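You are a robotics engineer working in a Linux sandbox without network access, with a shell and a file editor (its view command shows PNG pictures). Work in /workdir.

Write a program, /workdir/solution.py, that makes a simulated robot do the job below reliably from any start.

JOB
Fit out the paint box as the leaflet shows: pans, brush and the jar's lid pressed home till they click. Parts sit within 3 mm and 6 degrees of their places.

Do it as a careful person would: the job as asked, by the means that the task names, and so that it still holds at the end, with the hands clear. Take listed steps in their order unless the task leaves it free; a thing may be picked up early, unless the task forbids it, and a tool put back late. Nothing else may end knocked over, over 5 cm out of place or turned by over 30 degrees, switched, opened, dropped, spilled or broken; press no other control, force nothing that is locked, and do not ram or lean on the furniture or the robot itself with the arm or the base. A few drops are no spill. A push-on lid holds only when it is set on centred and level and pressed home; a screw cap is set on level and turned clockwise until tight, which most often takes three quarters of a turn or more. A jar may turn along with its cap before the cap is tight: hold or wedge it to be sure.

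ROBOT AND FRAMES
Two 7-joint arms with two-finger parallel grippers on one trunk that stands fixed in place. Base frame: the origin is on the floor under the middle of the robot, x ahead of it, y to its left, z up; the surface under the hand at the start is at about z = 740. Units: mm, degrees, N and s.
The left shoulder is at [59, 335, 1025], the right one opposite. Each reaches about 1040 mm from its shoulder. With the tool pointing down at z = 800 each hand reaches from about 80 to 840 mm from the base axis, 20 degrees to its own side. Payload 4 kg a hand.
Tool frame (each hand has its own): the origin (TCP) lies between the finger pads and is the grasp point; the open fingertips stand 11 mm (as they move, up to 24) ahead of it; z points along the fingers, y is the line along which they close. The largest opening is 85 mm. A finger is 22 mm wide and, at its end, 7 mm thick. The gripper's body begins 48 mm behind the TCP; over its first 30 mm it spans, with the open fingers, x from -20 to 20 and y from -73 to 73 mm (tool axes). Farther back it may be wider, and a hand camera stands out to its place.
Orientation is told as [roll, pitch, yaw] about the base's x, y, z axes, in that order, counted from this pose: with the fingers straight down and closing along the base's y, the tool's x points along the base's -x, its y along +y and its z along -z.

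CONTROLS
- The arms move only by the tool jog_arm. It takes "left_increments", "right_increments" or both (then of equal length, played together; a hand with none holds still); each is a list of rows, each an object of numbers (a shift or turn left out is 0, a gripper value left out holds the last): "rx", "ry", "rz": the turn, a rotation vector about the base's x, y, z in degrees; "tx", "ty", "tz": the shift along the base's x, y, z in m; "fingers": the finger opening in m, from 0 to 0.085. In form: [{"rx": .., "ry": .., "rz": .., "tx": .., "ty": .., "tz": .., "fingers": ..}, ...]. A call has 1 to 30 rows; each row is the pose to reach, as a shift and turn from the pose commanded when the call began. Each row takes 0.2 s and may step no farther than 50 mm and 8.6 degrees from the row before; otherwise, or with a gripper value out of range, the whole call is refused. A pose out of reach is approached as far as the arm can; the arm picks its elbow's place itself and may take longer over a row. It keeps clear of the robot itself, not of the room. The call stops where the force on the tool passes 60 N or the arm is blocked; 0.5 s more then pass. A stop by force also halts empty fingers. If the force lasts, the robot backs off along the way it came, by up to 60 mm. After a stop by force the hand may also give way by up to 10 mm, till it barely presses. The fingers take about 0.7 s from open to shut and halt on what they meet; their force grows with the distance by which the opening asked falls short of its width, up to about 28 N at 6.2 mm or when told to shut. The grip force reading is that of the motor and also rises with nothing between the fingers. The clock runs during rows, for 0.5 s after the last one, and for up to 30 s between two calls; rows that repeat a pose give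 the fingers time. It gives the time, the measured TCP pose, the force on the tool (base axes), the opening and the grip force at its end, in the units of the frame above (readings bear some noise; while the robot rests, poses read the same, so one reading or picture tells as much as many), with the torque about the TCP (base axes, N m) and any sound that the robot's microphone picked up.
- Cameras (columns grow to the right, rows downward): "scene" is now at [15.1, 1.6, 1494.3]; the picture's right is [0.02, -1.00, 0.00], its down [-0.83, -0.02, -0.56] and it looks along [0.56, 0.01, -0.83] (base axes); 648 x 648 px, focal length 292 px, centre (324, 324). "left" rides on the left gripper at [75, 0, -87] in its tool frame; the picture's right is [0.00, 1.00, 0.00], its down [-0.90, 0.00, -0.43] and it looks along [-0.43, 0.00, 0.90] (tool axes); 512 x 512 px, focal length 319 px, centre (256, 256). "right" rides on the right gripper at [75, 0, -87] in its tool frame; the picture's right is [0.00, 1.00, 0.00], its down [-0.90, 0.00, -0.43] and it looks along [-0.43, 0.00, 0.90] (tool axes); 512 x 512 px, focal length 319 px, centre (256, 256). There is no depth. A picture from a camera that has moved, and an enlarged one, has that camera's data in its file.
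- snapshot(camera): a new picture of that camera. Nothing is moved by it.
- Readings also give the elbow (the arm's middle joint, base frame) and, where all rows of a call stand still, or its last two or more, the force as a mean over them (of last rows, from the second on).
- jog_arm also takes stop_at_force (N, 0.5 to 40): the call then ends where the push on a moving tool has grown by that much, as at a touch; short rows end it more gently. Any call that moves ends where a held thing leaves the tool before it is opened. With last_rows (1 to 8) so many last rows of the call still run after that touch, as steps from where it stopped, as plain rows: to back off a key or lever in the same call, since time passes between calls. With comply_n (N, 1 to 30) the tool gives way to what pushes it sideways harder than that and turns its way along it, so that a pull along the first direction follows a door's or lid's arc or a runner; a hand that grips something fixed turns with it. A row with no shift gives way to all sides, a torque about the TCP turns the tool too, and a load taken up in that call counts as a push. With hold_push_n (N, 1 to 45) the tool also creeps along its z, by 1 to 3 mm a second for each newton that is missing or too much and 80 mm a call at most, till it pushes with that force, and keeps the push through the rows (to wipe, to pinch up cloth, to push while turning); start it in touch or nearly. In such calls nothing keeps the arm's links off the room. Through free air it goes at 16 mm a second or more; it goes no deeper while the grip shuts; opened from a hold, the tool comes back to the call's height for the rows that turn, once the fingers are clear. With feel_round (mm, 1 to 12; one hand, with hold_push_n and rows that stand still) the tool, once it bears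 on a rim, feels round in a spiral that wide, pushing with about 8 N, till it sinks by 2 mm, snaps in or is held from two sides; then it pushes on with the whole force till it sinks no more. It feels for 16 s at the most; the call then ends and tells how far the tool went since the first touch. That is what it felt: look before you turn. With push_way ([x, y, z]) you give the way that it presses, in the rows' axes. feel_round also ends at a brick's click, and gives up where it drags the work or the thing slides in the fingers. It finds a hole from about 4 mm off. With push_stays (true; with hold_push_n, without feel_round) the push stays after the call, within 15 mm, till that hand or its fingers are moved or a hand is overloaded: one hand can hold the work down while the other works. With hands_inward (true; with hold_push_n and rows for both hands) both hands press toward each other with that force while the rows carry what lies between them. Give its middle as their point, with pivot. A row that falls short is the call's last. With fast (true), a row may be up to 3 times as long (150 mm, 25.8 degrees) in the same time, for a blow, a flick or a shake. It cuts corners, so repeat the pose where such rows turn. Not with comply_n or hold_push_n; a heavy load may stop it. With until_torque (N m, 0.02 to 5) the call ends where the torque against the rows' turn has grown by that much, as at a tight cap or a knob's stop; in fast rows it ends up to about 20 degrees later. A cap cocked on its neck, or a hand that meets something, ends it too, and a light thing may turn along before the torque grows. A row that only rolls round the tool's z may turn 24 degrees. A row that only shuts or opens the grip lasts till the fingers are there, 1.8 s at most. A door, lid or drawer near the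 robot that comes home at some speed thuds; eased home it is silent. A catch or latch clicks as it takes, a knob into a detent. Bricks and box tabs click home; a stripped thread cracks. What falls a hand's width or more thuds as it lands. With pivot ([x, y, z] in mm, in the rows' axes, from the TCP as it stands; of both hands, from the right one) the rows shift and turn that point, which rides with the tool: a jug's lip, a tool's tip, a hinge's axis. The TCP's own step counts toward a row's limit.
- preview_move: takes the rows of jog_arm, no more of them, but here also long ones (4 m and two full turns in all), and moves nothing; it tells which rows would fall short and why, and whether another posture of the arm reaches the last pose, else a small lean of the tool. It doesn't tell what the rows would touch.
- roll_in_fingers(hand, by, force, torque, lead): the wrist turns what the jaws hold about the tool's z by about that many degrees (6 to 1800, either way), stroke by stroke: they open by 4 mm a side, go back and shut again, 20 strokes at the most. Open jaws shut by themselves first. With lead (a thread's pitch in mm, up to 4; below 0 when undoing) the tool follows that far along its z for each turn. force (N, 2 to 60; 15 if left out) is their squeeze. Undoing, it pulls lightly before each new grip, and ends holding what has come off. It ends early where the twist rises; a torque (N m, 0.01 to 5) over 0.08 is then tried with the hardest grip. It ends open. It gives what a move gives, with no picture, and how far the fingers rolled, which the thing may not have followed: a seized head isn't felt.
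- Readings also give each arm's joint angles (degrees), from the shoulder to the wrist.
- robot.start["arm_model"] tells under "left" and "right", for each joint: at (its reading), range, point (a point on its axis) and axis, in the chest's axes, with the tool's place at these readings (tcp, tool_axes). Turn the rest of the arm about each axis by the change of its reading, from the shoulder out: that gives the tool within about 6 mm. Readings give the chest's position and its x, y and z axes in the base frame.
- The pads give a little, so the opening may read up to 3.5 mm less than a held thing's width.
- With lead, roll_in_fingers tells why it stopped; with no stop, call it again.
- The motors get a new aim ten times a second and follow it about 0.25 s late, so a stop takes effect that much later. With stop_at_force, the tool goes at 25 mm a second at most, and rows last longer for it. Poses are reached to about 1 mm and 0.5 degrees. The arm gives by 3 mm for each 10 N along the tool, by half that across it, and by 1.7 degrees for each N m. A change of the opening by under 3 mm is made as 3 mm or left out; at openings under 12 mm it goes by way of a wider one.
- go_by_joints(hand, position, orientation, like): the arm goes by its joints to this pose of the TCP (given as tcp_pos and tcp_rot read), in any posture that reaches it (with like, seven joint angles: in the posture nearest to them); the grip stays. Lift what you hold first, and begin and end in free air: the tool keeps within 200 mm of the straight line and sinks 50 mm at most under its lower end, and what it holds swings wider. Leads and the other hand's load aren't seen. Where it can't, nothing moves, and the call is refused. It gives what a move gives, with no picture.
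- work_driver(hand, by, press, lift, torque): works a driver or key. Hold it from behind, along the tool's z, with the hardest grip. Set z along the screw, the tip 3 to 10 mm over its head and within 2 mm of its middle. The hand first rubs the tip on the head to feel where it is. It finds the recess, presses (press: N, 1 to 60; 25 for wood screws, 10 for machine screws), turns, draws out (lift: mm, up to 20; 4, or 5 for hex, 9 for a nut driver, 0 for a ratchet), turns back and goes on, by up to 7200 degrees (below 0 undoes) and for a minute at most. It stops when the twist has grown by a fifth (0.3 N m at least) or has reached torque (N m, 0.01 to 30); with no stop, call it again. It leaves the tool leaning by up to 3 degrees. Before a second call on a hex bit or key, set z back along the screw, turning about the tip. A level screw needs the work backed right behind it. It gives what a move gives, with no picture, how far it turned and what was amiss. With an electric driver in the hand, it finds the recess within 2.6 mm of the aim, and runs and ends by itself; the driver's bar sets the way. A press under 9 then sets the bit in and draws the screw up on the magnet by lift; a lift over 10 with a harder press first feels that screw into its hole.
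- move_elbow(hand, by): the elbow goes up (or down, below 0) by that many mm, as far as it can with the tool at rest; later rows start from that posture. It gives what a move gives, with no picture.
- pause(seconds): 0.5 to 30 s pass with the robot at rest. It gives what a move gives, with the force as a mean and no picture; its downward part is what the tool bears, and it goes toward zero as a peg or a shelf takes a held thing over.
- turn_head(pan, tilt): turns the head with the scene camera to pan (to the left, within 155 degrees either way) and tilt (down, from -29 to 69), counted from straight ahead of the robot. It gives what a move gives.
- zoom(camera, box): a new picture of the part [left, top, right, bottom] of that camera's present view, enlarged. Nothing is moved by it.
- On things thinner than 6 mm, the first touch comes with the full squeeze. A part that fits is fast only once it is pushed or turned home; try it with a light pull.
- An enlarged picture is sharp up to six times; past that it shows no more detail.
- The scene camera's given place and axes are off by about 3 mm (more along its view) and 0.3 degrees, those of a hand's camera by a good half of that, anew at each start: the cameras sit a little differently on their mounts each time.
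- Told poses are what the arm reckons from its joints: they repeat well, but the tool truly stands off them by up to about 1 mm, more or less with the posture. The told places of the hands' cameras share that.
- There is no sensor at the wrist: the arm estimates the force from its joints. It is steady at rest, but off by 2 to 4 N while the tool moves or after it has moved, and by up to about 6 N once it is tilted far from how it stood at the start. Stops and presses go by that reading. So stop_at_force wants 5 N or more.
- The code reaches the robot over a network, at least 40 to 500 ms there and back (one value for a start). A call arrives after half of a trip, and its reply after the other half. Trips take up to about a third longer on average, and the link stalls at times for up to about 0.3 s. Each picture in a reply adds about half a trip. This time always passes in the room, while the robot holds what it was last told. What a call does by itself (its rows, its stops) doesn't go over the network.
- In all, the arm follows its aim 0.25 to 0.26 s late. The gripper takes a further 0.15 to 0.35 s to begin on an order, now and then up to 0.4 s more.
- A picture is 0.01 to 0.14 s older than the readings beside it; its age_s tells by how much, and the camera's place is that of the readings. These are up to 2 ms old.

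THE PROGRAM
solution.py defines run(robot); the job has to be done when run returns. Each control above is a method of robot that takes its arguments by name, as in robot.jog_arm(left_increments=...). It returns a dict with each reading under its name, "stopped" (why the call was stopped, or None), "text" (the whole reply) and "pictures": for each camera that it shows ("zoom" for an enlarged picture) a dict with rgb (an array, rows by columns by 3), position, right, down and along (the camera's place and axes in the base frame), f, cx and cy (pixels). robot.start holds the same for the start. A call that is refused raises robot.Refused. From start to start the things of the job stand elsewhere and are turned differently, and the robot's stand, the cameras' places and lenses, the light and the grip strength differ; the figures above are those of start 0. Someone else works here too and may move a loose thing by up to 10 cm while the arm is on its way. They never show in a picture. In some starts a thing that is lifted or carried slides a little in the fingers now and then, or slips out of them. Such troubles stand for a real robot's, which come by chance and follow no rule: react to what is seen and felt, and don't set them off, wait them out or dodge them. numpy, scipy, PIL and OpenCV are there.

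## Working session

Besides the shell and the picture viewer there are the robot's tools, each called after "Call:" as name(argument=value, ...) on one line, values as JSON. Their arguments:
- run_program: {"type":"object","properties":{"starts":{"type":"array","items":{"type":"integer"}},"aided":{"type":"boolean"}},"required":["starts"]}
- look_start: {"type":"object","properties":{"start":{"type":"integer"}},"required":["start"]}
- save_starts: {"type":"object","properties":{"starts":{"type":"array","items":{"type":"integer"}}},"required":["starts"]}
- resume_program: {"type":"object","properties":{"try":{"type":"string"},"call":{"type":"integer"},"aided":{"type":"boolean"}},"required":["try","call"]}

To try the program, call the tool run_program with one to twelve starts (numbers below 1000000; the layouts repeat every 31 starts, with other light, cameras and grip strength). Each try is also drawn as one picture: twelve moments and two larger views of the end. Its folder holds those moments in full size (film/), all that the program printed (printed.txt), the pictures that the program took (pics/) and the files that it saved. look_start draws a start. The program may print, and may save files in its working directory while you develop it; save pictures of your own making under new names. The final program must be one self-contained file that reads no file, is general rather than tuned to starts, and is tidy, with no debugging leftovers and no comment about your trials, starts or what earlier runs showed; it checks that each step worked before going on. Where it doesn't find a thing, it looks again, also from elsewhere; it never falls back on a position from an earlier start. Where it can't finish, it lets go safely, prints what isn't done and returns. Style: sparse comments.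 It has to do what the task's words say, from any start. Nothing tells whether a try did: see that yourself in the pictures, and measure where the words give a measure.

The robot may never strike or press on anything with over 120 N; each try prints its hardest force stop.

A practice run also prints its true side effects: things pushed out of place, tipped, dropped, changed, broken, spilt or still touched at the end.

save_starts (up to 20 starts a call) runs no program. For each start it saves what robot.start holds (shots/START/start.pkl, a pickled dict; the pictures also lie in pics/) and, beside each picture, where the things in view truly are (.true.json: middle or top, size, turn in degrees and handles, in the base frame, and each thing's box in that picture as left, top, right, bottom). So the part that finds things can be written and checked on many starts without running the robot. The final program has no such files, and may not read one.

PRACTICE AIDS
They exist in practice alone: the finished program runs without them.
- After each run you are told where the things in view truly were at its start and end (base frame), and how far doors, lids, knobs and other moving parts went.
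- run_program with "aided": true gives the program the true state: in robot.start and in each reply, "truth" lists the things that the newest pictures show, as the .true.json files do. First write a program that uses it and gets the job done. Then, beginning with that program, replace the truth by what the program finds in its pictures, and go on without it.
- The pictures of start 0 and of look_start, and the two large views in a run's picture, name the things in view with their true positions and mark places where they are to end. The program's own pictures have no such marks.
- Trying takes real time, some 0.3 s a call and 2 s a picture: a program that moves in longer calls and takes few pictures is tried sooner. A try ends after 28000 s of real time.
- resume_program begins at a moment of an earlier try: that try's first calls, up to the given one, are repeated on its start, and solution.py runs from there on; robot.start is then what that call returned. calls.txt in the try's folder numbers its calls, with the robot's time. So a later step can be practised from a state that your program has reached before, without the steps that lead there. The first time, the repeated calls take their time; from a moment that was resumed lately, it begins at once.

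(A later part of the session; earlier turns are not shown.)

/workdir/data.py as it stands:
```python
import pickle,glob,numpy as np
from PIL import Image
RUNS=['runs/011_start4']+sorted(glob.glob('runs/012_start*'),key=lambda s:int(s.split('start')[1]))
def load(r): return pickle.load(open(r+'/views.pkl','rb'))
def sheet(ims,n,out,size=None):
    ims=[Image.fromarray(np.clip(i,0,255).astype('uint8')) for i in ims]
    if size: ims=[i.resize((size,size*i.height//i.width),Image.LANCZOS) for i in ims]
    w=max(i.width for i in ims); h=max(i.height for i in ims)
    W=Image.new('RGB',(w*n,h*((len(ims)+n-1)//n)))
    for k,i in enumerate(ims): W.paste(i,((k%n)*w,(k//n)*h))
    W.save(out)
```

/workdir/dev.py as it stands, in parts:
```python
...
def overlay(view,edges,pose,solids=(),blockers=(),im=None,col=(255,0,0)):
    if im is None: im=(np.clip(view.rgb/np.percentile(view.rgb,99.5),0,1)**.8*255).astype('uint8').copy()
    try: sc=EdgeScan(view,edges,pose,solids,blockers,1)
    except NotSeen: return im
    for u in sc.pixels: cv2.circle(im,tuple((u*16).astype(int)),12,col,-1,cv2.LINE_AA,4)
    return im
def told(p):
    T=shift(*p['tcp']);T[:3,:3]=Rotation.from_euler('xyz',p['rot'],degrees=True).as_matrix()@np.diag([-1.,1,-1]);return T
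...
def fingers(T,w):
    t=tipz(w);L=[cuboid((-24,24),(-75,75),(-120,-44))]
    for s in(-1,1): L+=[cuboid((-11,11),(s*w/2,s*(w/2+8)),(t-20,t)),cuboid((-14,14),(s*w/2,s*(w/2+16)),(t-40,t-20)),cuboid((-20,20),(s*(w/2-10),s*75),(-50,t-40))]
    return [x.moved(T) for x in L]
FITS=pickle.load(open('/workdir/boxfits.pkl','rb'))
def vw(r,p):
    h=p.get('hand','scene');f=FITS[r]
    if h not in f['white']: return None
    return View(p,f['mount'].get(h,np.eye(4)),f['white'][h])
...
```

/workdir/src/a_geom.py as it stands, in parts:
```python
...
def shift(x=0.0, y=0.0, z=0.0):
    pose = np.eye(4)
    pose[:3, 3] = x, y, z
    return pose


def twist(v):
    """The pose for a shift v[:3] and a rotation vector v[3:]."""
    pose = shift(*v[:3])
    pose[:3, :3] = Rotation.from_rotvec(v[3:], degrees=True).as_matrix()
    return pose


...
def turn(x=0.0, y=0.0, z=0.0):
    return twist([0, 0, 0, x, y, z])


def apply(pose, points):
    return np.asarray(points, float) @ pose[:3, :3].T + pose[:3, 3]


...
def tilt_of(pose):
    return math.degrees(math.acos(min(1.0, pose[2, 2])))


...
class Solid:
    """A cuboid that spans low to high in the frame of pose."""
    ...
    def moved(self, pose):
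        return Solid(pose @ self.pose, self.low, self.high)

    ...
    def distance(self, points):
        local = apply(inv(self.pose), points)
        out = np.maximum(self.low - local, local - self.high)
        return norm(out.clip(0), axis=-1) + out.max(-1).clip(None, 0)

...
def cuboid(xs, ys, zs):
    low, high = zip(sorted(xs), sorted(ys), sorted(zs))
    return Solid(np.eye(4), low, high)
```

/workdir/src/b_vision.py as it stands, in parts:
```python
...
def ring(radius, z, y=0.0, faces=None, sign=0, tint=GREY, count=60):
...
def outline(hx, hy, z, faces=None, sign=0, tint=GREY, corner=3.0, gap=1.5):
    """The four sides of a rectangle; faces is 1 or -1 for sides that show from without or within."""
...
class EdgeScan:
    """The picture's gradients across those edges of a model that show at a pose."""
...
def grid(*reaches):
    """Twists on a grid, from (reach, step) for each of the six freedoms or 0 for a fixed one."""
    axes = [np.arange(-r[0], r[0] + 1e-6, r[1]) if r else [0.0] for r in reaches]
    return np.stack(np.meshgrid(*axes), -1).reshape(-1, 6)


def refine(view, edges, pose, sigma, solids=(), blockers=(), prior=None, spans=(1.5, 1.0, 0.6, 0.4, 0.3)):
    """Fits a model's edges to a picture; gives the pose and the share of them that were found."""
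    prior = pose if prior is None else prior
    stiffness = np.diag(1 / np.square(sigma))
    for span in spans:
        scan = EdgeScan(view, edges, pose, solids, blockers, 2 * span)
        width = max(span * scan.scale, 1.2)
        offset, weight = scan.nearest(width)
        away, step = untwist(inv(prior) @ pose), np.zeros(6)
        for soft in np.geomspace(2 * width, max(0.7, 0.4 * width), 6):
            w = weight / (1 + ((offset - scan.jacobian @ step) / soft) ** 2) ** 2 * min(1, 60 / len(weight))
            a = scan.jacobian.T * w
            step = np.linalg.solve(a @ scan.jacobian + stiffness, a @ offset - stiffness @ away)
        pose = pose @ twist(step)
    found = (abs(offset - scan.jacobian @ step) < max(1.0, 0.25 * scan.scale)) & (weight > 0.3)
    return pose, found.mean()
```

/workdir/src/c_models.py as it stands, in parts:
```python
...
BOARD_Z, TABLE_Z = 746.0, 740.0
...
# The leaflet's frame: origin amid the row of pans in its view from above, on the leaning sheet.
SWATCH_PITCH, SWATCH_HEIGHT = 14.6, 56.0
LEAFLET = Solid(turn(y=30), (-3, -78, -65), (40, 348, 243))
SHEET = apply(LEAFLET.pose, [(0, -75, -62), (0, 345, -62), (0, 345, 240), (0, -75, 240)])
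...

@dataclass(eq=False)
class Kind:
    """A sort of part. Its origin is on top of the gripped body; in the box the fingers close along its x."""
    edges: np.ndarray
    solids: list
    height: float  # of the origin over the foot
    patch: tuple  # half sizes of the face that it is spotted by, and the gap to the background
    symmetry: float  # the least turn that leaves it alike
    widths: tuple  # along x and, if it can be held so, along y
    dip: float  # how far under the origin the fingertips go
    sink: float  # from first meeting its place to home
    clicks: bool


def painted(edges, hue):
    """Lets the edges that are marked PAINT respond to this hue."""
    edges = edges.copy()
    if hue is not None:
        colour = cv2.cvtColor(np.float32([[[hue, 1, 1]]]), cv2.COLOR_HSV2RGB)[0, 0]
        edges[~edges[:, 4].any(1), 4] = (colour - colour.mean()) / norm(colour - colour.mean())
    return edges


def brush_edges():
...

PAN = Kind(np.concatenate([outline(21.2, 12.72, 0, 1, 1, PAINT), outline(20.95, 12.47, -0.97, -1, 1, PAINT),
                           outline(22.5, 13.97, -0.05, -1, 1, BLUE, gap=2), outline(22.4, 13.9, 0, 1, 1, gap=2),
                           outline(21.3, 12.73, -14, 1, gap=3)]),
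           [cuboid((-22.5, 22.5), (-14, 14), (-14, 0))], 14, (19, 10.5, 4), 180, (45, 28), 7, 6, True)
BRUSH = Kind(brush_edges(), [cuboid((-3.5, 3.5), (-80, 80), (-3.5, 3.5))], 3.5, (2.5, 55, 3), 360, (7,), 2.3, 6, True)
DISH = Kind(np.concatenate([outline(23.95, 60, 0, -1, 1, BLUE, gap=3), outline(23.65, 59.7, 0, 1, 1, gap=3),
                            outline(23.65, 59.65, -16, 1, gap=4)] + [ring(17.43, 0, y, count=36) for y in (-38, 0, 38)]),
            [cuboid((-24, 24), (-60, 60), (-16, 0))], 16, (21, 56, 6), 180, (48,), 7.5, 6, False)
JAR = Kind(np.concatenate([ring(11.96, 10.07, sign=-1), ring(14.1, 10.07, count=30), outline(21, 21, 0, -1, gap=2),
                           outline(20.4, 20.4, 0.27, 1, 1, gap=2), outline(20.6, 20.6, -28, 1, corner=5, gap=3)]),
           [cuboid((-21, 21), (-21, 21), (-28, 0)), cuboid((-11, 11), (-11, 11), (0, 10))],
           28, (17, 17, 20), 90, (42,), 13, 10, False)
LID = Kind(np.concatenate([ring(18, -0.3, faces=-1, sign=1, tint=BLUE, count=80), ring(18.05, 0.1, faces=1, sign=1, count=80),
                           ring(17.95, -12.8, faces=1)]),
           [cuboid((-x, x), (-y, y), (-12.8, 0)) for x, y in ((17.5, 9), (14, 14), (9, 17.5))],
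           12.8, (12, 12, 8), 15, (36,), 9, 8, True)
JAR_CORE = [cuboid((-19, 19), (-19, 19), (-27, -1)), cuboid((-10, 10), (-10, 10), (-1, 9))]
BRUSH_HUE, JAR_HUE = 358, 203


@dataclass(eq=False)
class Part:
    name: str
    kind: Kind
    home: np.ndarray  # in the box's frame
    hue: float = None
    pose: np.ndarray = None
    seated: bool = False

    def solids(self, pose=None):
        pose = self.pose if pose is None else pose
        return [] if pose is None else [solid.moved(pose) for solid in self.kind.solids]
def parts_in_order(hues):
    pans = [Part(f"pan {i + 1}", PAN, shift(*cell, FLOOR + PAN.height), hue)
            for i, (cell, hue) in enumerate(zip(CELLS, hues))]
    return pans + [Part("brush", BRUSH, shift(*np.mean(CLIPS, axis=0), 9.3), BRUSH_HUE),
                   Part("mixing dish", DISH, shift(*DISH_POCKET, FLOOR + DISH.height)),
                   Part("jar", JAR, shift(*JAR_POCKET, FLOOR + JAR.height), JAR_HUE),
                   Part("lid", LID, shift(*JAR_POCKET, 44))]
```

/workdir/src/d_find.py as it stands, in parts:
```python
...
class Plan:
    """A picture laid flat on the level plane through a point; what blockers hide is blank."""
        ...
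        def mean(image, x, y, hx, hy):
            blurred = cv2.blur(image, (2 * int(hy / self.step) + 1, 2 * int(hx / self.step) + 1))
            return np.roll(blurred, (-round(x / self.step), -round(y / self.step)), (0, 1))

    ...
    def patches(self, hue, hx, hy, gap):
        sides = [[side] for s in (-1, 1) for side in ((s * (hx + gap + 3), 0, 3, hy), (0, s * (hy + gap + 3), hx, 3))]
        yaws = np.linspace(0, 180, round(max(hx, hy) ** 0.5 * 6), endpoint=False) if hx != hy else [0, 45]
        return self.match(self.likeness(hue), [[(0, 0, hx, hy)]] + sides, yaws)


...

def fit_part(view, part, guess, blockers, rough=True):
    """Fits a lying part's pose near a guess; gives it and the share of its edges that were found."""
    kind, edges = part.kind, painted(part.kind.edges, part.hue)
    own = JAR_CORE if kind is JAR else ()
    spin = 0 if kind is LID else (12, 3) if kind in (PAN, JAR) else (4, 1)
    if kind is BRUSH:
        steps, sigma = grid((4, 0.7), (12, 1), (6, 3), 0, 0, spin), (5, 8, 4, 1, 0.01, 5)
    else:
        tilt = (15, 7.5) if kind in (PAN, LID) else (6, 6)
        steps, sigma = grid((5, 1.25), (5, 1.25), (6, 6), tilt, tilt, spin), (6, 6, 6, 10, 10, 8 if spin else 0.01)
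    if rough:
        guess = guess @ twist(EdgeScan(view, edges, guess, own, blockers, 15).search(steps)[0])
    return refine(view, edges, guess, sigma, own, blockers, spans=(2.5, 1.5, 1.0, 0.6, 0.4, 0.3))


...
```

```bash
cd /workdir && python3 - <<'E'
s=open('src/d_find.py').read()
a=s.index("def fit_part(")
s=s[:a]+'''def fit_part(view, part, guess, blockers):
    """Fits a lying part's pose near a guess; gives it and the share of its edges that were found."""
    kind, edges = part.kind, painted(part.kind.edges, part.hue)
    guess = guess @ twist(EdgeScan(view, edges, guess, kind.core, blockers, 16).search(kind.search)[0])
    return refine(view, edges, guess, kind.sigma, kind.core, blockers, spans=(2.5, 1.5, 1.0, 0.6, 0.4, 0.3))


def find_part(view, part, middle, reach, blockers):
    """The places where a part may lie, as (score, share of edges found, pose), best first."""
    kind, found = part.kind, []
    plan = Plan(view, (*middle, BOARD_Z + (9 if kind is BRUSH else kind.height - 1)), reach, blockers)
    for spot, score in plan.patches(part.hue, *kind.patch):
        if kind is BRUSH:
            guesses = [spot @ turn(z=a) @ shift(y=-y) for a in (0, 180) for y in (10, 25)]
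        else:
            guesses = [spot @ turn(z=a) for a in (range(0, 90, 18) if kind is JAR else [0])]
        fits = []
        for guess in guesses:
            with suppress(NotSeen):
                fits.append(fit_part(view, part, guess, blockers))
        if fits:
            pose, share = max(fits, key=lambda fit: fit[1])
            found.append((score * share ** 2, share, pose))
    return sorted(found, key=lambda item: -item[0])
'''
open('src/d_find.py','w').write(s)
s=open('src/c_models.py').read()
s=s.replace("SWATCH_HEIGHT = 14.6, 56.0","SWATCH_HEIGHT = 14.6, 55.5").replace("Solid(turn(y=30)","Solid(turn(y=28.8)")
a=s.index("@dataclass(eq=False)\nclass Kind");b=s.index("def painted")
s=s[:a]+'''@dataclass(eq=False)
class Kind:
    """A sort of part. Its origin is on top of the gripped body; in the box the fingers close along its x."""
    edges: np.ndarray
    solids: list
    patch: tuple  # half sizes of the face that it is spotted by, and the gap to the background
    search: np.ndarray  # twists tried on a rough pose
    sigma: tuple  # how far a fit may stray from it
    height: float  # of the origin over the foot
    symmetry: float  # the least turn that leaves it alike
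    widths: tuple  # along x and, if it can be held so, along y
    dip: float  # how far under the origin the fingertips go
    sink: float  # from first meeting its place to home
    clicks: bool
    core: tuple = ()  # solids that hide its own edges


'''+s[b:]
a=s.index("PAN = Kind(");b=s.index("BRUSH_HUE, JAR_HUE")
s=s[:a]+'''PAN = Kind(
    edges=np.concatenate([outline(21.2, 12.72, 0, 1, 1, PAINT), outline(20.95, 12.47, -0.97, -1, 1, PAINT),
                          outline(22.5, 13.97, -0.05, -1, 1, BLUE, gap=2), outline(22.4, 13.9, 0, 1, 1, gap=2),
                          outline(21.3, 12.73, -14, 1, gap=3)]),
    solids=[cuboid((-22.5, 22.5), (-14, 14), (-14, 0))], patch=(19, 10.5, 4),
    search=grid((5, 1.25), (5, 1.25), (6, 6), (15, 7.5), (15, 7.5), (12, 3)), sigma=(6, 6, 6, 10, 10, 8),
    height=14, symmetry=180, widths=(45, 28), dip=7, sink=6, clicks=True)
BRUSH = Kind(
    edges=brush_edges(), solids=[cuboid((-3.5, 3.5), (-80, 80), (-3.5, 3.5))], patch=(2.5, 55, 3),
    search=grid((4, 0.7), (10, 1), (6, 3), 0, 0, (4, 0.5)), sigma=(5, 8, 4, 1, 0.01, 5),
    height=3.5, symmetry=360, widths=(7,), dip=2.3, sink=6, clicks=True)
DISH = Kind(
    edges=np.concatenate([outline(23.95, 60, 0, -1, 1, BLUE, gap=3), outline(23.65, 59.7, 0, 1, 1, gap=3),
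                          outline(23.65, 59.65, -16, 1, gap=4), *(ring(17.43, 0, y, count=36) for y in (-38, 0, 38))]),
    solids=[cuboid((-24, 24), (-60, 60), (-16, 0))], patch=(21, 56, 6),
    search=grid((7.5, 1.25), (7.5, 1.25), (6, 3), (6, 6), (6, 6), (4, 1)), sigma=(6, 6, 6, 5, 5, 5),
    height=16, symmetry=180, widths=(48,), dip=7.5, sink=6, clicks=False)
JAR = Kind(
    edges=np.concatenate([ring(11.96, 10.07, sign=-1), ring(14.1, 10.07, count=30), outline(21, 21, 0, -1, gap=2),
                          outline(20.4, 20.4, 0.27, 1, 1, gap=2), outline(20.6, 20.6, -28, 1, corner=5, gap=3)]),
    solids=[cuboid((-21, 21), (-21, 21), (-28, 0)), cuboid((-11, 11), (-11, 11), (0, 10))], patch=(17, 17, 20),
    search=grid((12, 1.2), (12, 1.2), (6, 3), 0, 0, (9, 3)), sigma=(6, 6, 6, 4, 4, 8),
    height=28, symmetry=90, widths=(42,), dip=13, sink=10, clicks=False,
    core=(cuboid((-19, 19), (-19, 19), (-27, -1)), cuboid((-10, 10), (-10, 10), (-1, 9))))
LID = Kind(
    edges=np.concatenate([ring(18, -0.3, faces=-1, sign=1, tint=BLUE, count=80),
                          ring(18.05, 0.1, faces=1, sign=1, count=80), ring(17.95, -12.8, faces=1)]),
    solids=[cuboid((-x, x), (-y, y), (-12.8, 0)) for x, y in ((17.5, 9), (14, 14), (9, 17.5))], patch=(12, 12, 8),
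    search=grid((7, 1), (7, 1), (6, 3), (15, 7.5), (15, 7.5), 0), sigma=(6, 6, 6, 10, 10, 0.01),
    height=12.8, symmetry=15, widths=(36,), dip=9, sink=8, clicks=True)
'''+s[b:]
open('src/c_models.py','w').write(s)
E
cat > t8.py <<'E'
from dev import *
import time,sys
NAME={'brush':'travel brush','mixing dish':'mixing dish','jar':'water jar','lid':'jar lid'}
HUES=[45,21,358,335,262,226,185,115];res={};bad=[]
for r in RUNS[int(sys.argv[1])::2]:
    V=load(r);box=FITS[r]['box']['box_right0'][0]
    for k,pic in V.items():
        if k[:2] not in('hi','lo'): continue
        v=vw(r,pic)
        if v is None: continue
        nm,P=V['zo'+k[2:]]['target'];bl=fingers(told(pic),85 if k[:2]=='hi' else 62)+[cuboid((-72,72),(-138,138),(0,8)).moved(box)]
        for p in parts_in_order(HUES):
            if NAME.get(p.name,'paint pan')!=nm: continue
            t0=time.time();f=find_part(v,p,P[:2]+np.random.randn(2)*10,150,bl)
            for i,(s,q,T) in enumerate(f):
                c=apply(T,[0,0,{'brush':0,'jar':-8.5}.get(p.name,-p.kind.height/2)])
                t=min([t for t in pic['truth']+V['scene']['truth'] if t['name']==nm],key=lambda t:norm(c-t['centre']));d=norm(c-t['centre'])
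                res.setdefault((nm,k[:2],'ok' if d<3.5 else 'first' if i==0 else 'other'),[]).append((d,s,q,abs(tilt_of(T)-t['tilt']),time.time()-t0))
                if i==0 and d>3.5 and q>.55: print(r[-4:],k,p.name,c,'d',round(d,1),'s',round(s,2),'q',round(q,2),'tilt',round(tilt_of(T)),t['tilt']);bad.append(overlay(v,p.kind.edges,T,p.kind.core,bl))
for k in sorted(res):
    R=np.array(res[k]);print(k,len(R),'min',R.min(0),'med',np.median(R,0),'max',R.max(0))
if bad: sheet(bad[:12],4,f'v/bad{sys.argv[1]}.png',480)
E
export OMP_NUM_THREADS=1 OPENBLAS_NUM_THREADS=1; python3 t8.py 0 > /tmp/a.txt 2>&1 & python3 t8.py 1; wait; cat /tmp/a.txt
```

```text
rt13 hi_left0 pan 8 [688.64 226.73 756.96] d 4.1 s 0.3 q 0.86 tilt 7 0
rt13 hi_left1 pan 5 [467.71 243.71 747.56] d 6.6 s 0.38 q 0.96 tilt 7 15
rt13 lo_left1 pan 3 [484.95 138.94 756.32] d 4.0 s 0.44 q 0.94 tilt 5 0
rt13 hi_left2 pan 1 [610.99  60.61 758.15] d 5.3 s 0.54 q 0.86 tilt 9 0
rt13 hi_left2 pan 8 [687.71 218.38 754.56] d 7.8 s 0.13 q 0.6 tilt 12 0
rt13 lo_left2 pan 2 [749.45  13.8  759.08] d 13.3 s 0.08 q 0.73 tilt 7 0
rt13 lo_left2 pan 3 [485.96 139.4  750.11] d 4.2 s 0.24 q 0.82 tilt 11 0
rt21 hi_left1 pan 6 [485.77 451.9  755.7 ] d 4.8 s 0.42 q 0.86 tilt 13 11
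rt21 hi_left1 pan 8 [539.72 365.77 756.39] d 3.7 s 0.52 q 1.0 tilt 4 0
rt21 hi_left2 pan 3 [524.48 169.22 759.78] d 6.8 s 0.42 q 1.0 tilt 9 0
rt21 lo_left2 pan 2 [762.   170.4  760.17] d 8.5 s 0.3 q 0.88 tilt 24 0
rt26 lo_left0 pan 8 [660.04 350.46 754.31] d 3.7 s 0.21 q 0.75 tilt 16 0
rt26 hi_left1 pan 1 [701.81 222.69 757.16] d 4.2 s 0.54 q 0.87 tilt 2 0
rt26 hi_left1 pan 2 [802.04 140.61 756.15] d 3.7 s 0.39 q 0.78 tilt 2 0
rt26 hi_left1 pan 3 [579.64 131.61 748.87] d 7.8 s 0.25 q 0.7 tilt 23 0
rt26 hi_left1 pan 7 [772.26 280.93 743.46] d 13.1 s 0.24 q 0.61 tilt 6 0
rt26 hi_left1 pan 8 [660.79 346.31 756.7 ] d 3.8 s 0.18 q 0.67 tilt 3 0
rt26 lo_left1 pan 7 [766.82 270.41 758.21] d 5.9 s 0.19 q 0.66 tilt 4 0
rt26 hi_left2 pan 7 [768.1  276.96 751.29] d 4.3 s 0.23 q 0.61 tilt 3 0
rt30 hi_left1 pan 1 [630.02 109.84 758.87] d 6.3 s 0.6 q 0.91 tilt 8 0
rt30 hi_left1 pan 2 [754.66  52.36 760.08] d 7.3 s 0.69 q 0.95 tilt 14 0
rt30 hi_left2 pan 4 [742.67 279.53 759.58] d 6.7 s 0.5 q 1.0 tilt 11 0
rt30 hi_right2 lid [ 592.77 -413.3   748.58] d 4.5 s 0.58 q 1.0 tilt 15 0
('jar lid', 'hi', 'first') 1 min [ 4.48  0.58  1.   14.96  0.41] med [ 4.48  0.58  1.   14.96  0.41] max [ 4.48  0.58  1.   14.96  0.41]
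('jar lid', 'hi', 'ok') 4 min [0.32 0.47 0.92 0.43 0.38] med [0.88 0.5  0.94 1.1  0.45] max [ 2.17  0.69  0.96 10.52  0.5 ]
('jar lid', 'hi', 'other') 10 min [76.67  0.01  0.17  0.19  0.38] med [147.63   0.03   0.39  12.85   0.45] max [192.6    0.05   0.5   23.56   0.5 ]
('jar lid', 'lo', 'ok') 5 min [0.58 0.41 0.94 0.02 0.27] med [1.05 0.49 0.96 0.38 0.35] max [1.14 0.68 0.98 0.63 0.41]
('jar lid', 'lo', 'other') 8 min [37.7   0.    0.16  5.02  0.27] med [120.39   0.01   0.29  12.84   0.36] max [135.54   0.03   0.38  23.65   0.41]
('mixing dish', 'hi', 'ok') 5 min [0.49 0.43 0.96 0.28 0.81] med [1.02 0.53 1.   1.35 1.  ] max [3.08 0.57 1.   5.34 1.25]
('mixing dish', 'hi', 'other') 9 min [56.22  0.    0.11  1.9   0.81] med [147.82   0.01   0.25   7.69   1.  ] max [172.79   0.02   0.32  10.85   1.25]
('mixing dish', 'lo', 'ok') 5 min [0.56 0.37 0.9  0.18 0.84] med [0.67 0.39 0.99 0.33 0.97] max [0.9  0.44 0.99 0.9  1.14]
('mixing dish', 'lo', 'other') 10 min [36.34  0.    0.1   0.29  0.84] med [83.03  0.01  0.25  8.42  0.97] max [125.45   0.03   0.36   9.99   1.14]
('paint pan', 'hi', 'first') 26 min [3.67 0.01 0.22 1.89 0.24] med [7.07 0.23 0.64 9.89 0.34] max [149.84   0.69   1.    29.19   0.7 ]
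('paint pan', 'hi', 'ok') 22 min [0.61 0.18 0.69 0.45 0.32] med [2.07 0.39 0.8  1.99 0.38] max [ 3.46  0.76  1.   11.12  0.59]
('paint pan', 'hi', 'other') 7 min [62.55  0.    0.22  8.3   0.53] med [75.68  0.01  0.3  16.39  0.63] max [107.29   0.01   0.37  29.61   0.74]
('paint pan', 'lo', 'first') 10 min [3.7  0.01 0.27 2.15 0.2 ] med [9.65 0.13 0.7  9.45 0.29] max [18.37  0.44  0.94 24.29  0.71]
('paint pan', 'lo', 'ok') 23 min [0.5  0.24 0.75 0.06 0.25] med [1.66 0.41 0.9  0.82 0.33] max [ 3.3   0.65  1.   13.65  0.54]
('paint pan', 'lo', 'other') 6 min [12.74  0.    0.11  2.25  0.39] med [55.1   0.01  0.34 19.46  0.51] max [82.69  0.07  0.7  23.17  0.78]
('travel brush', 'hi', 'ok') 5 min [ 0.56  0.26  0.95 14.69  0.59] med [ 1.04  0.31  0.98 14.9   0.68] max [ 1.4   0.33  0.99 15.    1.06]
('travel brush', 'hi', 'other') 1 min [ 6.11  0.08  0.67 14.94  1.06] med [ 6.11  0.08  0.67 14.94  1.06] max [ 6.11  0.08  0.67 14.94  1.06]
('travel brush', 'lo', 'ok') 6 min [ 0.5   0.07  0.65 14.65  0.55] med [ 0.79  0.27  0.94 14.82  0.96] max [ 1.01  0.33  0.97 14.91  1.56]
('travel brush', 'lo', 'other') 2 min [ 3.76  0.04  0.49 14.35  1.56] med [19.84  0.06  0.57 14.66  1.56] max [35.93  0.08  0.65 14.97  1.56]
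('water jar', 'hi', 'ok') 5 min [1.02 0.15 0.68 0.29 0.7 ] med [1.36 0.24 0.89 0.55 0.79] max [1.87 0.27 0.95 0.6  0.84]
('water jar', 'lo', 'ok') 5 min [0.67 0.22 0.86 0.29 0.69] med [1.19 0.23 0.87 0.44 0.71] max [1.61 0.26 0.9  0.7  0.86]
art4 hi_left0 pan 1 [629.23 261.16 757.78] d 4.9 s 0.46 q 0.8 tilt 13 0
art4 hi_left0 pan 2 [700.27 264.33 750.41] d 4.2 s 0.45 q 0.78 tilt 14 0
art4 hi_left0 pan 3 [575.74 316.97 747.88] d 7.1 s 0.33 q 0.8 tilt 9 0
art4 hi_left0 pan 5 [480.71 304.28 760.66] d 9.7 s 0.32 q 0.81 tilt 5 0
art4 lo_left0 pan 2 [693.39 258.78 762.52] d 11.1 s 0.48 q 0.81 tilt 4 0
art4 lo_left0 pan 3 [582.99 305.72 752.29] d 9.4 s 0.08 q 0.79 tilt 18 0
art4 lo_left0 pan 5 [485.72 296.99 760.43] d 15.9 s 0.16 q 0.9 tilt 14 0
art4 hi_left1 pan 1 [631.05 263.15 758.  ] d 6.2 s 0.66 q 0.99 tilt 2 0
art4 hi_left1 pan 3 [578.33 313.49 755.32] d 3.6 s 0.44 q 0.81 tilt 1 0
art4 hi_left1 pan 4 [756.38 400.06 757.38] d 4.7 s 0.32 q 0.93 tilt 4 0
art4 hi_left1 pan 7 [753.59 288.36 756.35] d 3.7 s 0.32 q 0.73 tilt 14 0
art4 hi_left2 pan 5 [476.3  305.32 757.08] d 4.3 s 0.34 q 0.85 tilt 11 0
art4 hi_left2 pan 6 [479.2  380.14 756.49] d 4.2 s 0.35 q 0.88 tilt 2 0
art4 hi_right2 lid [ 631.03 -310.88  747.94] d 4.6 s 0.55 q 1.0 tilt 13 0
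art9 hi_left0 pan 4 [796.33 368.76 754.86] d 4.0 s 0.39 q 0.88 tilt 11 10
art9 hi_left1 pan 1 [672.25 269.84 756.53] d 3.6 s 0.51 q 0.84 tilt 3 0
art9 hi_left1 pan 2 [733.25 257.31 758.7 ] d 5.9 s 0.68 q 0.94 tilt 11 0
art9 hi_left1 pan 4 [795.52 366.87 755.08] d 4.5 s 0.38 q 0.88 tilt 11 10
art9 lo_left1 pan 2 [733.59 255.74 762.61] d 9.6 s 0.17 q 0.75 tilt 22 0
art9 hi_right2 lid [ 699.68 -291.94  749.51] d 3.9 s 0.51 q 0.93 tilt 12 0
rt14 hi_left0 pan 6 [656.84 247.3  757.84] d 4.9 s 0.36 q 0.96 tilt 9 0
rt14 lo_left0 pan 2 [788.77 227.71 743.39] d 41.5 s 0.04 q 0.64 tilt 19 0
rt14 hi_left1 pan 5 [554.39 228.81 754.94] d 7.9 s 0.24 q 0.9 tilt 30 0
rt14 hi_right2 lid [ 589.14 -361.46  748.2 ] d 4.8 s 0.49 q 0.98 tilt 12 0
rt28 hi_left0 pan 3 [711.89 400.15 757.17] d 4.4 s 0.69 q 1.0 tilt 4 0
rt28 hi_left1 pan 2 [757.87 226.52 747.3 ] d 6.9 s 0.46 q 0.78 tilt 10 0
rt28 hi_left1 pan 3 [714.92 407.68 746.24] d 9.7 s 0.4 q 0.76 tilt 4 0
rt28 hi_left1 pan 4 [746.34 338.85 758.87] d 10.3 s 0.28 q 0.95 tilt 9 0
rt28 hi_left1 pan 5 [619.35 337.55 757.66] d 5.5 s 0.37 q 0.88 tilt 10 0
rt28 lo_left1 pan 2 [747.59 218.16 753.35] d 9.4 s 0.22 q 0.7 tilt 16 0
rt28 lo_left1 pan 5 [620.3  344.08 756.61] d 5.5 s 0.45 q 0.98 tilt 17 0
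rt28 hi_left2 pan 1 [629.34 259.35 758.2 ] d 5.6 s 0.63 q 0.99 tilt 1 0
rt28 hi_left2 pan 5 [620.46 330.35 758.51] d 11.1 s 0.07 q 0.59 tilt 20 0
rt28 lo_left2 pan 1 [627.88 264.21 749.42] d 4.8 s 0.51 q 0.94 tilt 7 0
rt28 hi_right2 lid [ 685.14 -322.73  756.21] d 5.5 s 0.53 q 1.0 tilt 12 17
('jar lid', 'hi', 'first') 4 min [3.91 0.49 0.93 5.4  0.39] med [ 4.68  0.52  0.99 11.91  0.43] max [ 5.48  0.55  1.   12.51  0.53]
('jar lid', 'hi', 'ok') 1 min [1.59 0.47 0.89 3.77 0.47] med [1.59 0.47 0.89 3.77 0.47] max [1.59 0.47 0.89 3.77 0.47]
('jar lid', 'hi', 'other') 10 min [81.95  0.01  0.24  0.08  0.42] med [112.97   0.02   0.37  10.53   0.47] max [190.39   0.05   0.48  25.29   0.58]
('jar lid', 'lo', 'ok') 5 min [0.84 0.27 0.77 0.35 0.37] med [1.2  0.54 0.97 0.54 0.41] max [1.32 0.58 0.99 7.47 0.46]
('jar lid', 'lo', 'other') 10 min [76.1   0.01  0.33  3.85  0.37] med [107.38   0.03   0.36  10.38   0.41] max [129.87   0.05   0.54  18.9    0.46]
('mixing dish', 'hi', 'ok') 5 min [0.54 0.32 0.93 0.12 0.92] med [1.47 0.42 0.95 0.81 1.05] max [2.48 0.47 1.   5.97 1.2 ]
('mixing dish', 'hi', 'other') 10 min [38.88  0.01  0.26  1.97  0.92] med [160.66   0.04   0.31   5.52   1.05] max [197.     0.16   0.64  11.67   1.2 ]
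('mixing dish', 'lo', 'ok') 5 min [0.46 0.28 0.87 0.21 0.81] med [0.61 0.32 0.96 0.27 1.  ] max [0.9  0.37 0.99 0.47 1.1 ]
('mixing dish', 'lo', 'other') 10 min [39.24  0.    0.14  1.57  0.81] med [110.13   0.01   0.25   6.9    1.  ] max [141.05   0.04   0.5   12.07   1.1 ]
('paint pan', 'hi', 'first') 31 min [3.61 0.   0.12 0.11 0.25] med [6.24 0.34 0.81 8.84 0.38] max [172.77   0.69   1.    30.06   0.61]
('paint pan', 'hi', 'ok') 28 min [0.94 0.19 0.69 0.5  0.28] med [2.19 0.43 0.88 2.52 0.36] max [3.5  0.69 1.   9.52 0.78]
('paint pan', 'hi', 'other') 12 min [45.56  0.    0.19  8.54  0.42] med [100.62   0.02   0.39  18.87   0.55] max [178.95   0.06   0.62  34.94   0.78]
('paint pan', 'lo', 'first') 19 min [4.81 0.01 0.26 2.94 0.21] med [19.61  0.04  0.54 14.81  0.27] max [131.04   0.51   0.98  28.2    0.6 ]
('paint pan', 'lo', 'ok') 27 min [0.27 0.33 0.78 0.09 0.25] med [1.49 0.46 0.91 1.07 0.33] max [ 2.62  0.71  1.   12.79  0.7 ]
('paint pan', 'lo', 'other') 8 min [4.58 0.   0.12 5.15 0.39] med [47.66  0.01  0.27 12.08  0.6 ] max [111.07   0.06   0.35  24.94   0.7 ]
('travel brush', 'hi', 'ok') 7 min [ 0.16  0.09  0.7  14.61  0.56] med [ 1.48  0.27  0.95 14.81  1.05] max [ 2.35  0.31  0.98 14.94  1.07]
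('travel brush', 'lo', 'ok') 5 min [ 0.4   0.27  0.93 14.84  0.6 ] med [ 0.69  0.29  0.95 14.95  0.61] max [ 1.2   0.32  0.97 15.    0.68]
('water jar', 'hi', 'ok') 5 min [0.77 0.12 0.66 0.11 0.63] med [1.61 0.23 0.88 0.63 0.69] max [2.46 0.25 0.91 0.85 0.86]
('water jar', 'lo', 'ok') 5 min [1.12 0.23 0.89 0.45 0.61] med [1.35 0.24 0.91 0.63 0.73] max [1.94 0.26 0.94 0.88 0.75]
```

```bash
cd /workdir && python3 - <<'E'
s=open('src/d_find.py').read()
a=s.index("def fit_part(")
s=s[:a]+'''def fit_part(view, part, guess, blockers, sigma):
    """Fits a lying part's pose near a guess; gives it and the share of its edges that were found."""
    kind, edges = part.kind, painted(part.kind.edges, part.hue)
    pose = guess @ twist(EdgeScan(view, edges, guess, kind.core, blockers, 16).search(kind.search)[0])
    if kind is PAN:
        paint = edges[~kind.edges[:, 4].any(1)]
        pose, _ = refine(view, paint, pose, sigma, (), blockers, spans=(4, 2.5, 1.5, 1))
        return refine(view, edges, pose, sigma, (), blockers, guess, spans=(0.8, 0.5, 0.4, 0.3))
    return refine(view, edges, pose, sigma, kind.core, blockers, guess, spans=(2.5, 1.5, 1.0, 0.6, 0.4, 0.3))


def best_fit(view, part, guesses, blockers, sigma):
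    best = None, 0.0
    for guess in guesses:
        with suppress(NotSeen):
            best = max(best, fit_part(view, part, guess, blockers, sigma), key=lambda fit: fit[1])
        if best[1] > 0.85:
            break
    return best


def find_part(view, part, middle, reach, blockers):
    """The places where a part may lie, taken as nearly level, as (score, share of edges found, pose), best first."""
    kind, found = part.kind, []
    plan = Plan(view, (*middle, BOARD_Z + (9 if kind is BRUSH else kind.height - 1)), reach, blockers)
    for spot, score in plan.patches(part.hue, *kind.patch):
        if kind is BRUSH:
            guesses = [spot @ turn(z=a) @ shift(y=-y) for y in (10, 25) for a in (0, 180)]
        else:
            guesses = [spot @ turn(z=a) for a in (range(0, 90, 18) if kind is JAR else [0])]
        pose, share = best_fit(view, part, guesses, blockers, np.minimum(kind.sigma, (20, 20, 1, 1, 1, 20)))
        if pose is not None:
            found.append((score * share ** 2, share, pose))
    return sorted(found, key=lambda item: -item[0])


def fit_closely(view, part, rough, blockers):
    """A part's pose in all six freedoms, from an enlarged picture."""
    tilts = [turn()] + [turn(z=a) @ turn(x=13) @ turn(z=-a) for a in range(0, 360, 60) if part.kind is not BRUSH]
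    return best_fit(view, part, [rough @ tilt for tilt in tilts], blockers, part.kind.sigma)
'''
open('src/d_find.py','w').write(s)
s=open('src/c_models.py').read()
s=s.replace("search=grid((5, 1.25), (5, 1.25), (6, 6), (15, 7.5), (15, 7.5), (12, 3)), sigma=(6, 6, 6, 10, 10, 8)","search=grid((6, 1), (6, 1), (6, 6), 0, 0, (12, 3)), sigma=(9, 9, 6, 10, 10, 12)")
s=s.replace("(6, 3), (6, 6), (6, 6), (4, 1))","(6, 3), 0, 0, (4, 1))").replace("(6, 3), (15, 7.5), (15, 7.5), 0)","(6, 3), 0, 0, 0)")
open('src/c_models.py','w').write(s)
s=open('src/b_vision.py').read()
s=s.replace('''    found = (abs(offset - scan.jacobian @ step) < max(1.0, 0.25 * scan.scale)) & (weight > 0.3)
    return pose, found.mean()''','''    miss = (offset - scan.jacobian @ step) / max(0.9, 0.22 * scan.scale)
    return pose, np.mean((weight > 0.3) / (1 + miss ** 4))''')
open('src/b_vision.py','w').write(s)
E
cat > t8.py <<'E'
from dev import *
import time,sys
NAME={'brush':'travel brush','mixing dish':'mixing dish','jar':'water jar','lid':'jar lid'}
HUES=[45,21,358,335,262,226,185,115];res={};bad=[]
for r in RUNS[int(sys.argv[1])::2]:
    V=load(r);box=FITS[r]['box']['box_right0'][0]
    for k,pic in V.items():
        if k[:2] not in('hi','zo'): continue
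        v=vw(r,pic)
        if v is None: continue
        nm,P=V['zo'+k[2:]]['target'];bl=fingers(told(pic),85 if k[:2]=='hi' else 62)+[cuboid((-72,72),(-138,138),(0,8)).moved(box)]
        for p in parts_in_order(HUES):
            if NAME.get(p.name,'paint pan')!=nm: continue
            t0=time.time();f=find_part(v,p,P[:2]+np.random.randn(2)*3,150 if k[:2]=='hi' else 90,bl)
            for i,(s,q,T) in enumerate(f):
                if k[:2]=='zo':
                    if norm(T[:2,3]-P[:2])>25 or i: continue
                    T,q=fit_closely(v,p,T,bl)
                c=apply(T,[0,0,{'brush':0,'jar':-8.5}.get(p.name,-p.kind.height/2)])
                t=min([t for t in pic['truth']+V['scene']['truth'] if t['name']==nm],key=lambda t:norm(c-t['centre']));d=norm(c-t['centre'])
                lim=7 if k[:2]=='hi' else 2.5;dt=abs(tilt_of(T)-t['tilt']*(p.kind is not BRUSH))
                res.setdefault((nm,k[:2],'ok' if d<lim else 'first' if i==0 else 'other'),[]).append((d,s,q,dt,time.time()-t0))
                if i==0 and ((d>lim and q>.5) or (k[:2]=='zo' and (dt>2 or q<.75))): print(r[-4:],k,p.name,c,'d',round(d,1),'s',round(s,2),'q',round(q,2),'tilt',round(tilt_of(T)),t['tilt']);bad.append(overlay(v,p.kind.edges,T,p.kind.core,bl))
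for k in sorted(res):
    R=np.array(res[k]);print(k,len(R),'min',R.min(0)[1:3],'med',np.median(R,0),'max',R.max(0))
if bad: sheet(bad[:8],4,f'v/bad{sys.argv[1]}.png',480)
E
export OMP_NUM_THREADS=1 OPENBLAS_NUM_THREADS=1; python3 t8.py 0 > /tmp/a.txt 2>&1 & python3 t8.py 1; wait; cat /tmp/a.txt
```

```text
rt21 hi_left2 pan 3 [523.13 181.46 752.02] d 12.5 s 0.11 q 0.53 tilt 0 0
rt26 zo_left0 pan 4 [814.86 406.66 749.47] d 3.2 s 0.25 q 0.94 tilt 8 9
rt30 zo_left1 pan 2 [755.47  51.36 753.03] d 0.6 s 0.62 q 0.85 tilt 3 0
('jar lid', 'hi', 'ok') 5 min [0.33 0.73] med [0.59 0.43 0.86 0.24 0.31] max [ 1.73  0.51  0.94 10.79  0.33]
('jar lid', 'hi', 'other') 9 min [0.01 0.26] med [121.22   0.02   0.35   0.14   0.31] max [192.61   0.04   0.42  10.95   0.33]
('jar lid', 'zo', 'ok') 5 min [0.17 0.86] med [0.72 0.39 0.9  0.46 0.32] max [0.96 0.47 0.94 0.61 0.44]
('mixing dish', 'hi', 'ok') 5 min [0.28 0.72] med [1.   0.44 0.91 0.27 0.58] max [3.54 0.52 0.97 6.26 0.67]
('mixing dish', 'hi', 'other') 9 min [0.   0.07] med [149.96   0.01   0.18   0.09   0.58] max [168.83   0.02   0.31   6.92   0.67]
('mixing dish', 'zo', 'ok') 5 min [0.09 0.82] med [0.81 0.29 0.91 0.22 0.92] max [0.94 0.41 0.92 0.89 1.47]
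('paint pan', 'hi', 'first') 7 min [0.01 0.23] med [79.12  0.02  0.36  0.07  0.27] max [136.08   0.11   0.53   0.15   0.31]
('paint pan', 'hi', 'ok') 40 min [0.03 0.22] med [1.87 0.31 0.75 0.24 0.26] max [ 5.6   0.48  0.86 16.85  0.49]
('paint pan', 'hi', 'other') 8 min [0.   0.22] med [84.71  0.01  0.24  0.06  0.42] max [157.68   0.02   0.37   0.15   0.49]
('paint pan', 'zo', 'first') 1 min [0.25 0.94] med [3.19 0.25 0.94 0.55 0.33] max [3.19 0.25 0.94 0.55 0.33]
('paint pan', 'zo', 'ok') 10 min [0.08 0.85] med [0.99 0.66 0.98 0.18 0.35] max [1.94 0.81 1.   3.3  0.66]
('travel brush', 'hi', 'ok') 9 min [0.08 0.66] med [2.32 0.23 0.93 0.45 0.84] max [5.47 0.27 0.95 0.63 0.97]
('travel brush', 'zo', 'ok') 5 min [0.24 0.91] med [0.84 0.26 0.93 0.79 1.22] max [1.02 0.28 0.95 0.97 1.31]
('water jar', 'hi', 'ok') 5 min [0.15 0.7 ] med [1.06 0.21 0.85 0.13 0.56] max [1.63 0.26 0.93 0.25 0.77]
('water jar', 'zo', 'ok') 5 min [0.24 0.85] med [0.88 0.27 0.93 0.11 0.4 ] max [1.42 0.29 0.95 0.26 0.42]
art4 hi_left0 pan 4 [746.48 399.1  751.91] d 8.8 s 0.09 q 0.54 tilt 0 0
rt28 hi_left1 pan 8 [470.01 156.01 752.05] d 13.1 s 0.08 q 0.53 tilt 0 0
('jar lid', 'hi', 'ok') 5 min [0.26 0.7 ] med [1.   0.38 0.84 0.34 0.31] max [ 1.42  0.49  0.91 16.91  0.4 ]
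('jar lid', 'hi', 'other') 10 min [0.01 0.26] med [118.27   0.02   0.29   0.09   0.31] max [189.55   0.03   0.36  16.91   0.4 ]
('jar lid', 'zo', 'ok') 5 min [0.11 0.88] med [0.75 0.41 0.89 0.59 0.25] max [0.94 0.48 0.93 1.35 0.52]
('mixing dish', 'hi', 'ok') 5 min [0.31 0.8 ] med [0.99 0.39 0.98 0.19 0.53] max [1.32 0.44 0.98 3.66 0.63]
('mixing dish', 'hi', 'other') 10 min [0.01 0.23] med [157.49   0.03   0.31   0.21   0.56] max [185.81   0.13   0.54   4.91   0.63]
('mixing dish', 'zo', 'ok') 5 min [0.19 0.84] med [0.62 0.28 0.93 0.22 0.61] max [0.73 0.33 0.94 0.56 1.31]
('paint pan', 'hi', 'first') 13 min [0.   0.14] med [35.81  0.01  0.29  0.16  0.29] max [179.18   0.09   0.54   9.98   0.41]
('paint pan', 'hi', 'ok') 46 min [0.15 0.55] med [1.35 0.36 0.79 0.26 0.28] max [ 2.5   0.51  0.96 12.5   0.48]
('paint pan', 'hi', 'other') 15 min [0.   0.14] med [108.41   0.01   0.28   0.07   0.45] max [183.24   0.02   0.38   0.28   0.48]
('paint pan', 'zo', 'ok') 12 min [0.19 0.89] med [0.95 0.48 0.98 0.22 0.36] max [1.79 0.74 1.   0.79 0.43]
('travel brush', 'hi', 'ok') 7 min [0.08 0.66] med [2.34 0.27 0.93 0.56 0.86] max [3.12 0.28 0.93 0.63 0.89]
('travel brush', 'zo', 'ok') 5 min [0.21 0.9 ] med [0.74 0.28 0.91 1.03 0.82] max [1.34 0.32 0.92 1.16 1.26]
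('water jar', 'hi', 'ok') 5 min [0.12 0.68] med [1.01 0.21 0.83 0.19 0.75] max [1.44 0.21 0.85 0.31 0.8 ]
('water jar', 'zo', 'ok') 5 min [0.26 0.94] med [1.23 0.27 0.94 0.12 0.37] max [1.6  0.3  0.96 0.18 0.58]
```

```bash
cd /workdir && cat > lay.py <<'E'
import json,glob,numpy as np
def layout(s):
    L=[]
    for f in sorted(glob.glob(f'/workdir/shots/{s}/**/*.true.json',recursive=True)):
        j=json.load(open(f));j=j if isinstance(j,list) else j.get('things',j)
        for t in j:
            if not any(u['name']==t['name'] and np.linalg.norm(np.subtract(u['centre'],t['centre']))<3 for u in L): L.append(t)
    return L
E
cat > t9.py <<'E'
from dev import *
from lay import layout
for s in range(31):
    L=layout(s);P=[t for t in L if t['name'] in('paint pan','mixing dish','water jar','jar lid','travel brush','paint box')]
    def sol(t):
        h=np.array(t['size'])/2;return Solid(shift(*t['centre'][:2],0)@turn(z=t['yaw']),(-h[0],-h[1],-50),(h[0],h[1],50))
    def pts(t):
        h=np.array(t['size'])/2;return apply(sol(t).pose,[(x,y,0) for x in np.linspace(-h[0],h[0],15) for y in np.linspace(-h[1],h[1],15)])
    out=[]
    for a,b in itertools.combinations(P,2):
        d=min(sol(a).distance(pts(b)).min(),sol(b).distance(pts(a)).min())
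        if d<11: out.append(f"{a['name'][-3:]}{a['centre'][2]:.0f}/{a['tilt']}-{b['name'][-3:]}{b['centre'][2]:.0f}/{b['tilt']} gap{d:.0f}")
    print(s,sum(t['name']=='paint pan' for t in P),len(P),'; '.join(out))
E
python3 t9.py
```

```text
0 8 13 
1 8 13 
2 8 13 
3 8 13 
4 8 13 
5 8 13 
6 8 13 
7 8 13 
8 8 13 
9 8 13 
10 8 13 
11 8 13 
12 8 13 
13 8 13 
14 8 13 
15 8 13 
16 8 13 
17 8 13 
18 8 13 
19 8 13 
20 8 13 
21 8 13 
22 8 13 
23 8 13 
24 8 13 
25 8 13 
26 8 13 
27 7 12 
28 8 13 
29 8 13 
30 8 13 
```

```bash
cd /workdir && sed -i 's/if d<11:/if d<20:/; s/print(s,sum.*/print(s,"; ".join(out)) if out else 0/' t9.py && python3 t9.py; python3 -c "
from lay import *
for s in (13,28,27): print(s,[(t['centre'],t['yaw'],t['tilt']) for t in layout(s) if t['name']=='paint pan'])"
```

```text
1 jar765/0-lid752/0 gap14; pan753/0-box753/0 gap20; pan753/0-box753/0 gap15; pan753/0-pan753/0 gap20
2 pan747/0-pan753/0 gap18
3 pan753/0-box753/0 gap19
5 jar765/0-box753/0 gap16; pan753/0-box753/0 gap18; pan753/0-box753/0 gap19; pan753/0-pan753/0 gap13
6 pan753/0-box753/0 gap19
7 pan753/0-box753/0 gap16; pan751/10-pan751/14 gap16
8 pan753/0-box753/0 gap17
9 jar765/0-box753/0 gap17; pan753/0-pan753/0 gap14; pan753/0-box753/0 gap18
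11 pan753/0-pan753/0 gap13; pan753/0-pan753/0 gap19
12 pan753/0-pan753/0 gap19; pan753/0-box753/0 gap19; pan753/0-pan753/0 gap13; pan753/0-box753/0 gap17
14 pan753/0-box753/0 gap17
15 pan753/0-box753/0 gap17; pan753/0-box753/0 gap19
16 pan753/0-pan753/0 gap16; pan753/0-pan753/0 gap15
17 jar765/0-box753/0 gap13; lid752/0-ush758/15 gap16
19 jar765/0-box753/0 gap13
20 jar765/0-box753/0 gap14; pan753/0-box753/0 gap12; pan753/0-box753/0 gap13
21 jar765/0-box753/0 gap16
22 pan753/0-box753/0 gap16
23 ish754/0-lid752/0 gap18; pan753/0-pan753/0 gap19; pan753/0-box753/0 gap19
25 pan747/0-pan753/17 gap12
26 pan753/0-box753/0 gap13
29 pan753/0-box753/0 gap17
13 [([612.0, 60.0, 753.0], -113.0, 0), ([756.0, 4.0, 753.0], 39.0, 0), ([484.0, 137.0, 753.0], 154.0, 0), ([782.0, 114.0, 753.0], 160.0, 0), ([471.0, 242.0, 753.0], 170.0, 15), ([468.0, -44.0, 753.0], 111.0, 0), ([752.0, 242.0, 753.0], 66.0, 17), ([688.0, 226.0, 753.0], -3.0, 0)]
28 [([628.0, 261.0, 753.0], -96.0, 0), ([755.0, 224.0, 753.0], 82.0, 0), ([713.0, 401.0, 753.0], 99.0, 0), ([753.0, 344.0, 753.0], -54.0, 0), ([621.0, 340.0, 753.0], -178.0, 0), ([526.0, 480.0, 747.0], 151.0, 0), ([789.0, 417.0, 752.0], -144.0, 13), ([481.0, 149.0, 753.0], 9.0, 0)]
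27 [([608.0, 265.0, 753.0], 159.0, 0), ([757.0, 234.0, 753.0], 115.0, 0), ([466.0, 398.0, 753.0], -106.0, 0), ([506.0, 293.0, 753.0], -22.0, 0), ([630.0, 369.0, 753.0], -167.0, 0), ([749.0, 322.0, 753.0], 172.0, 0), ([494.0, 99.0, 753.0], 170.0, 0)]
```

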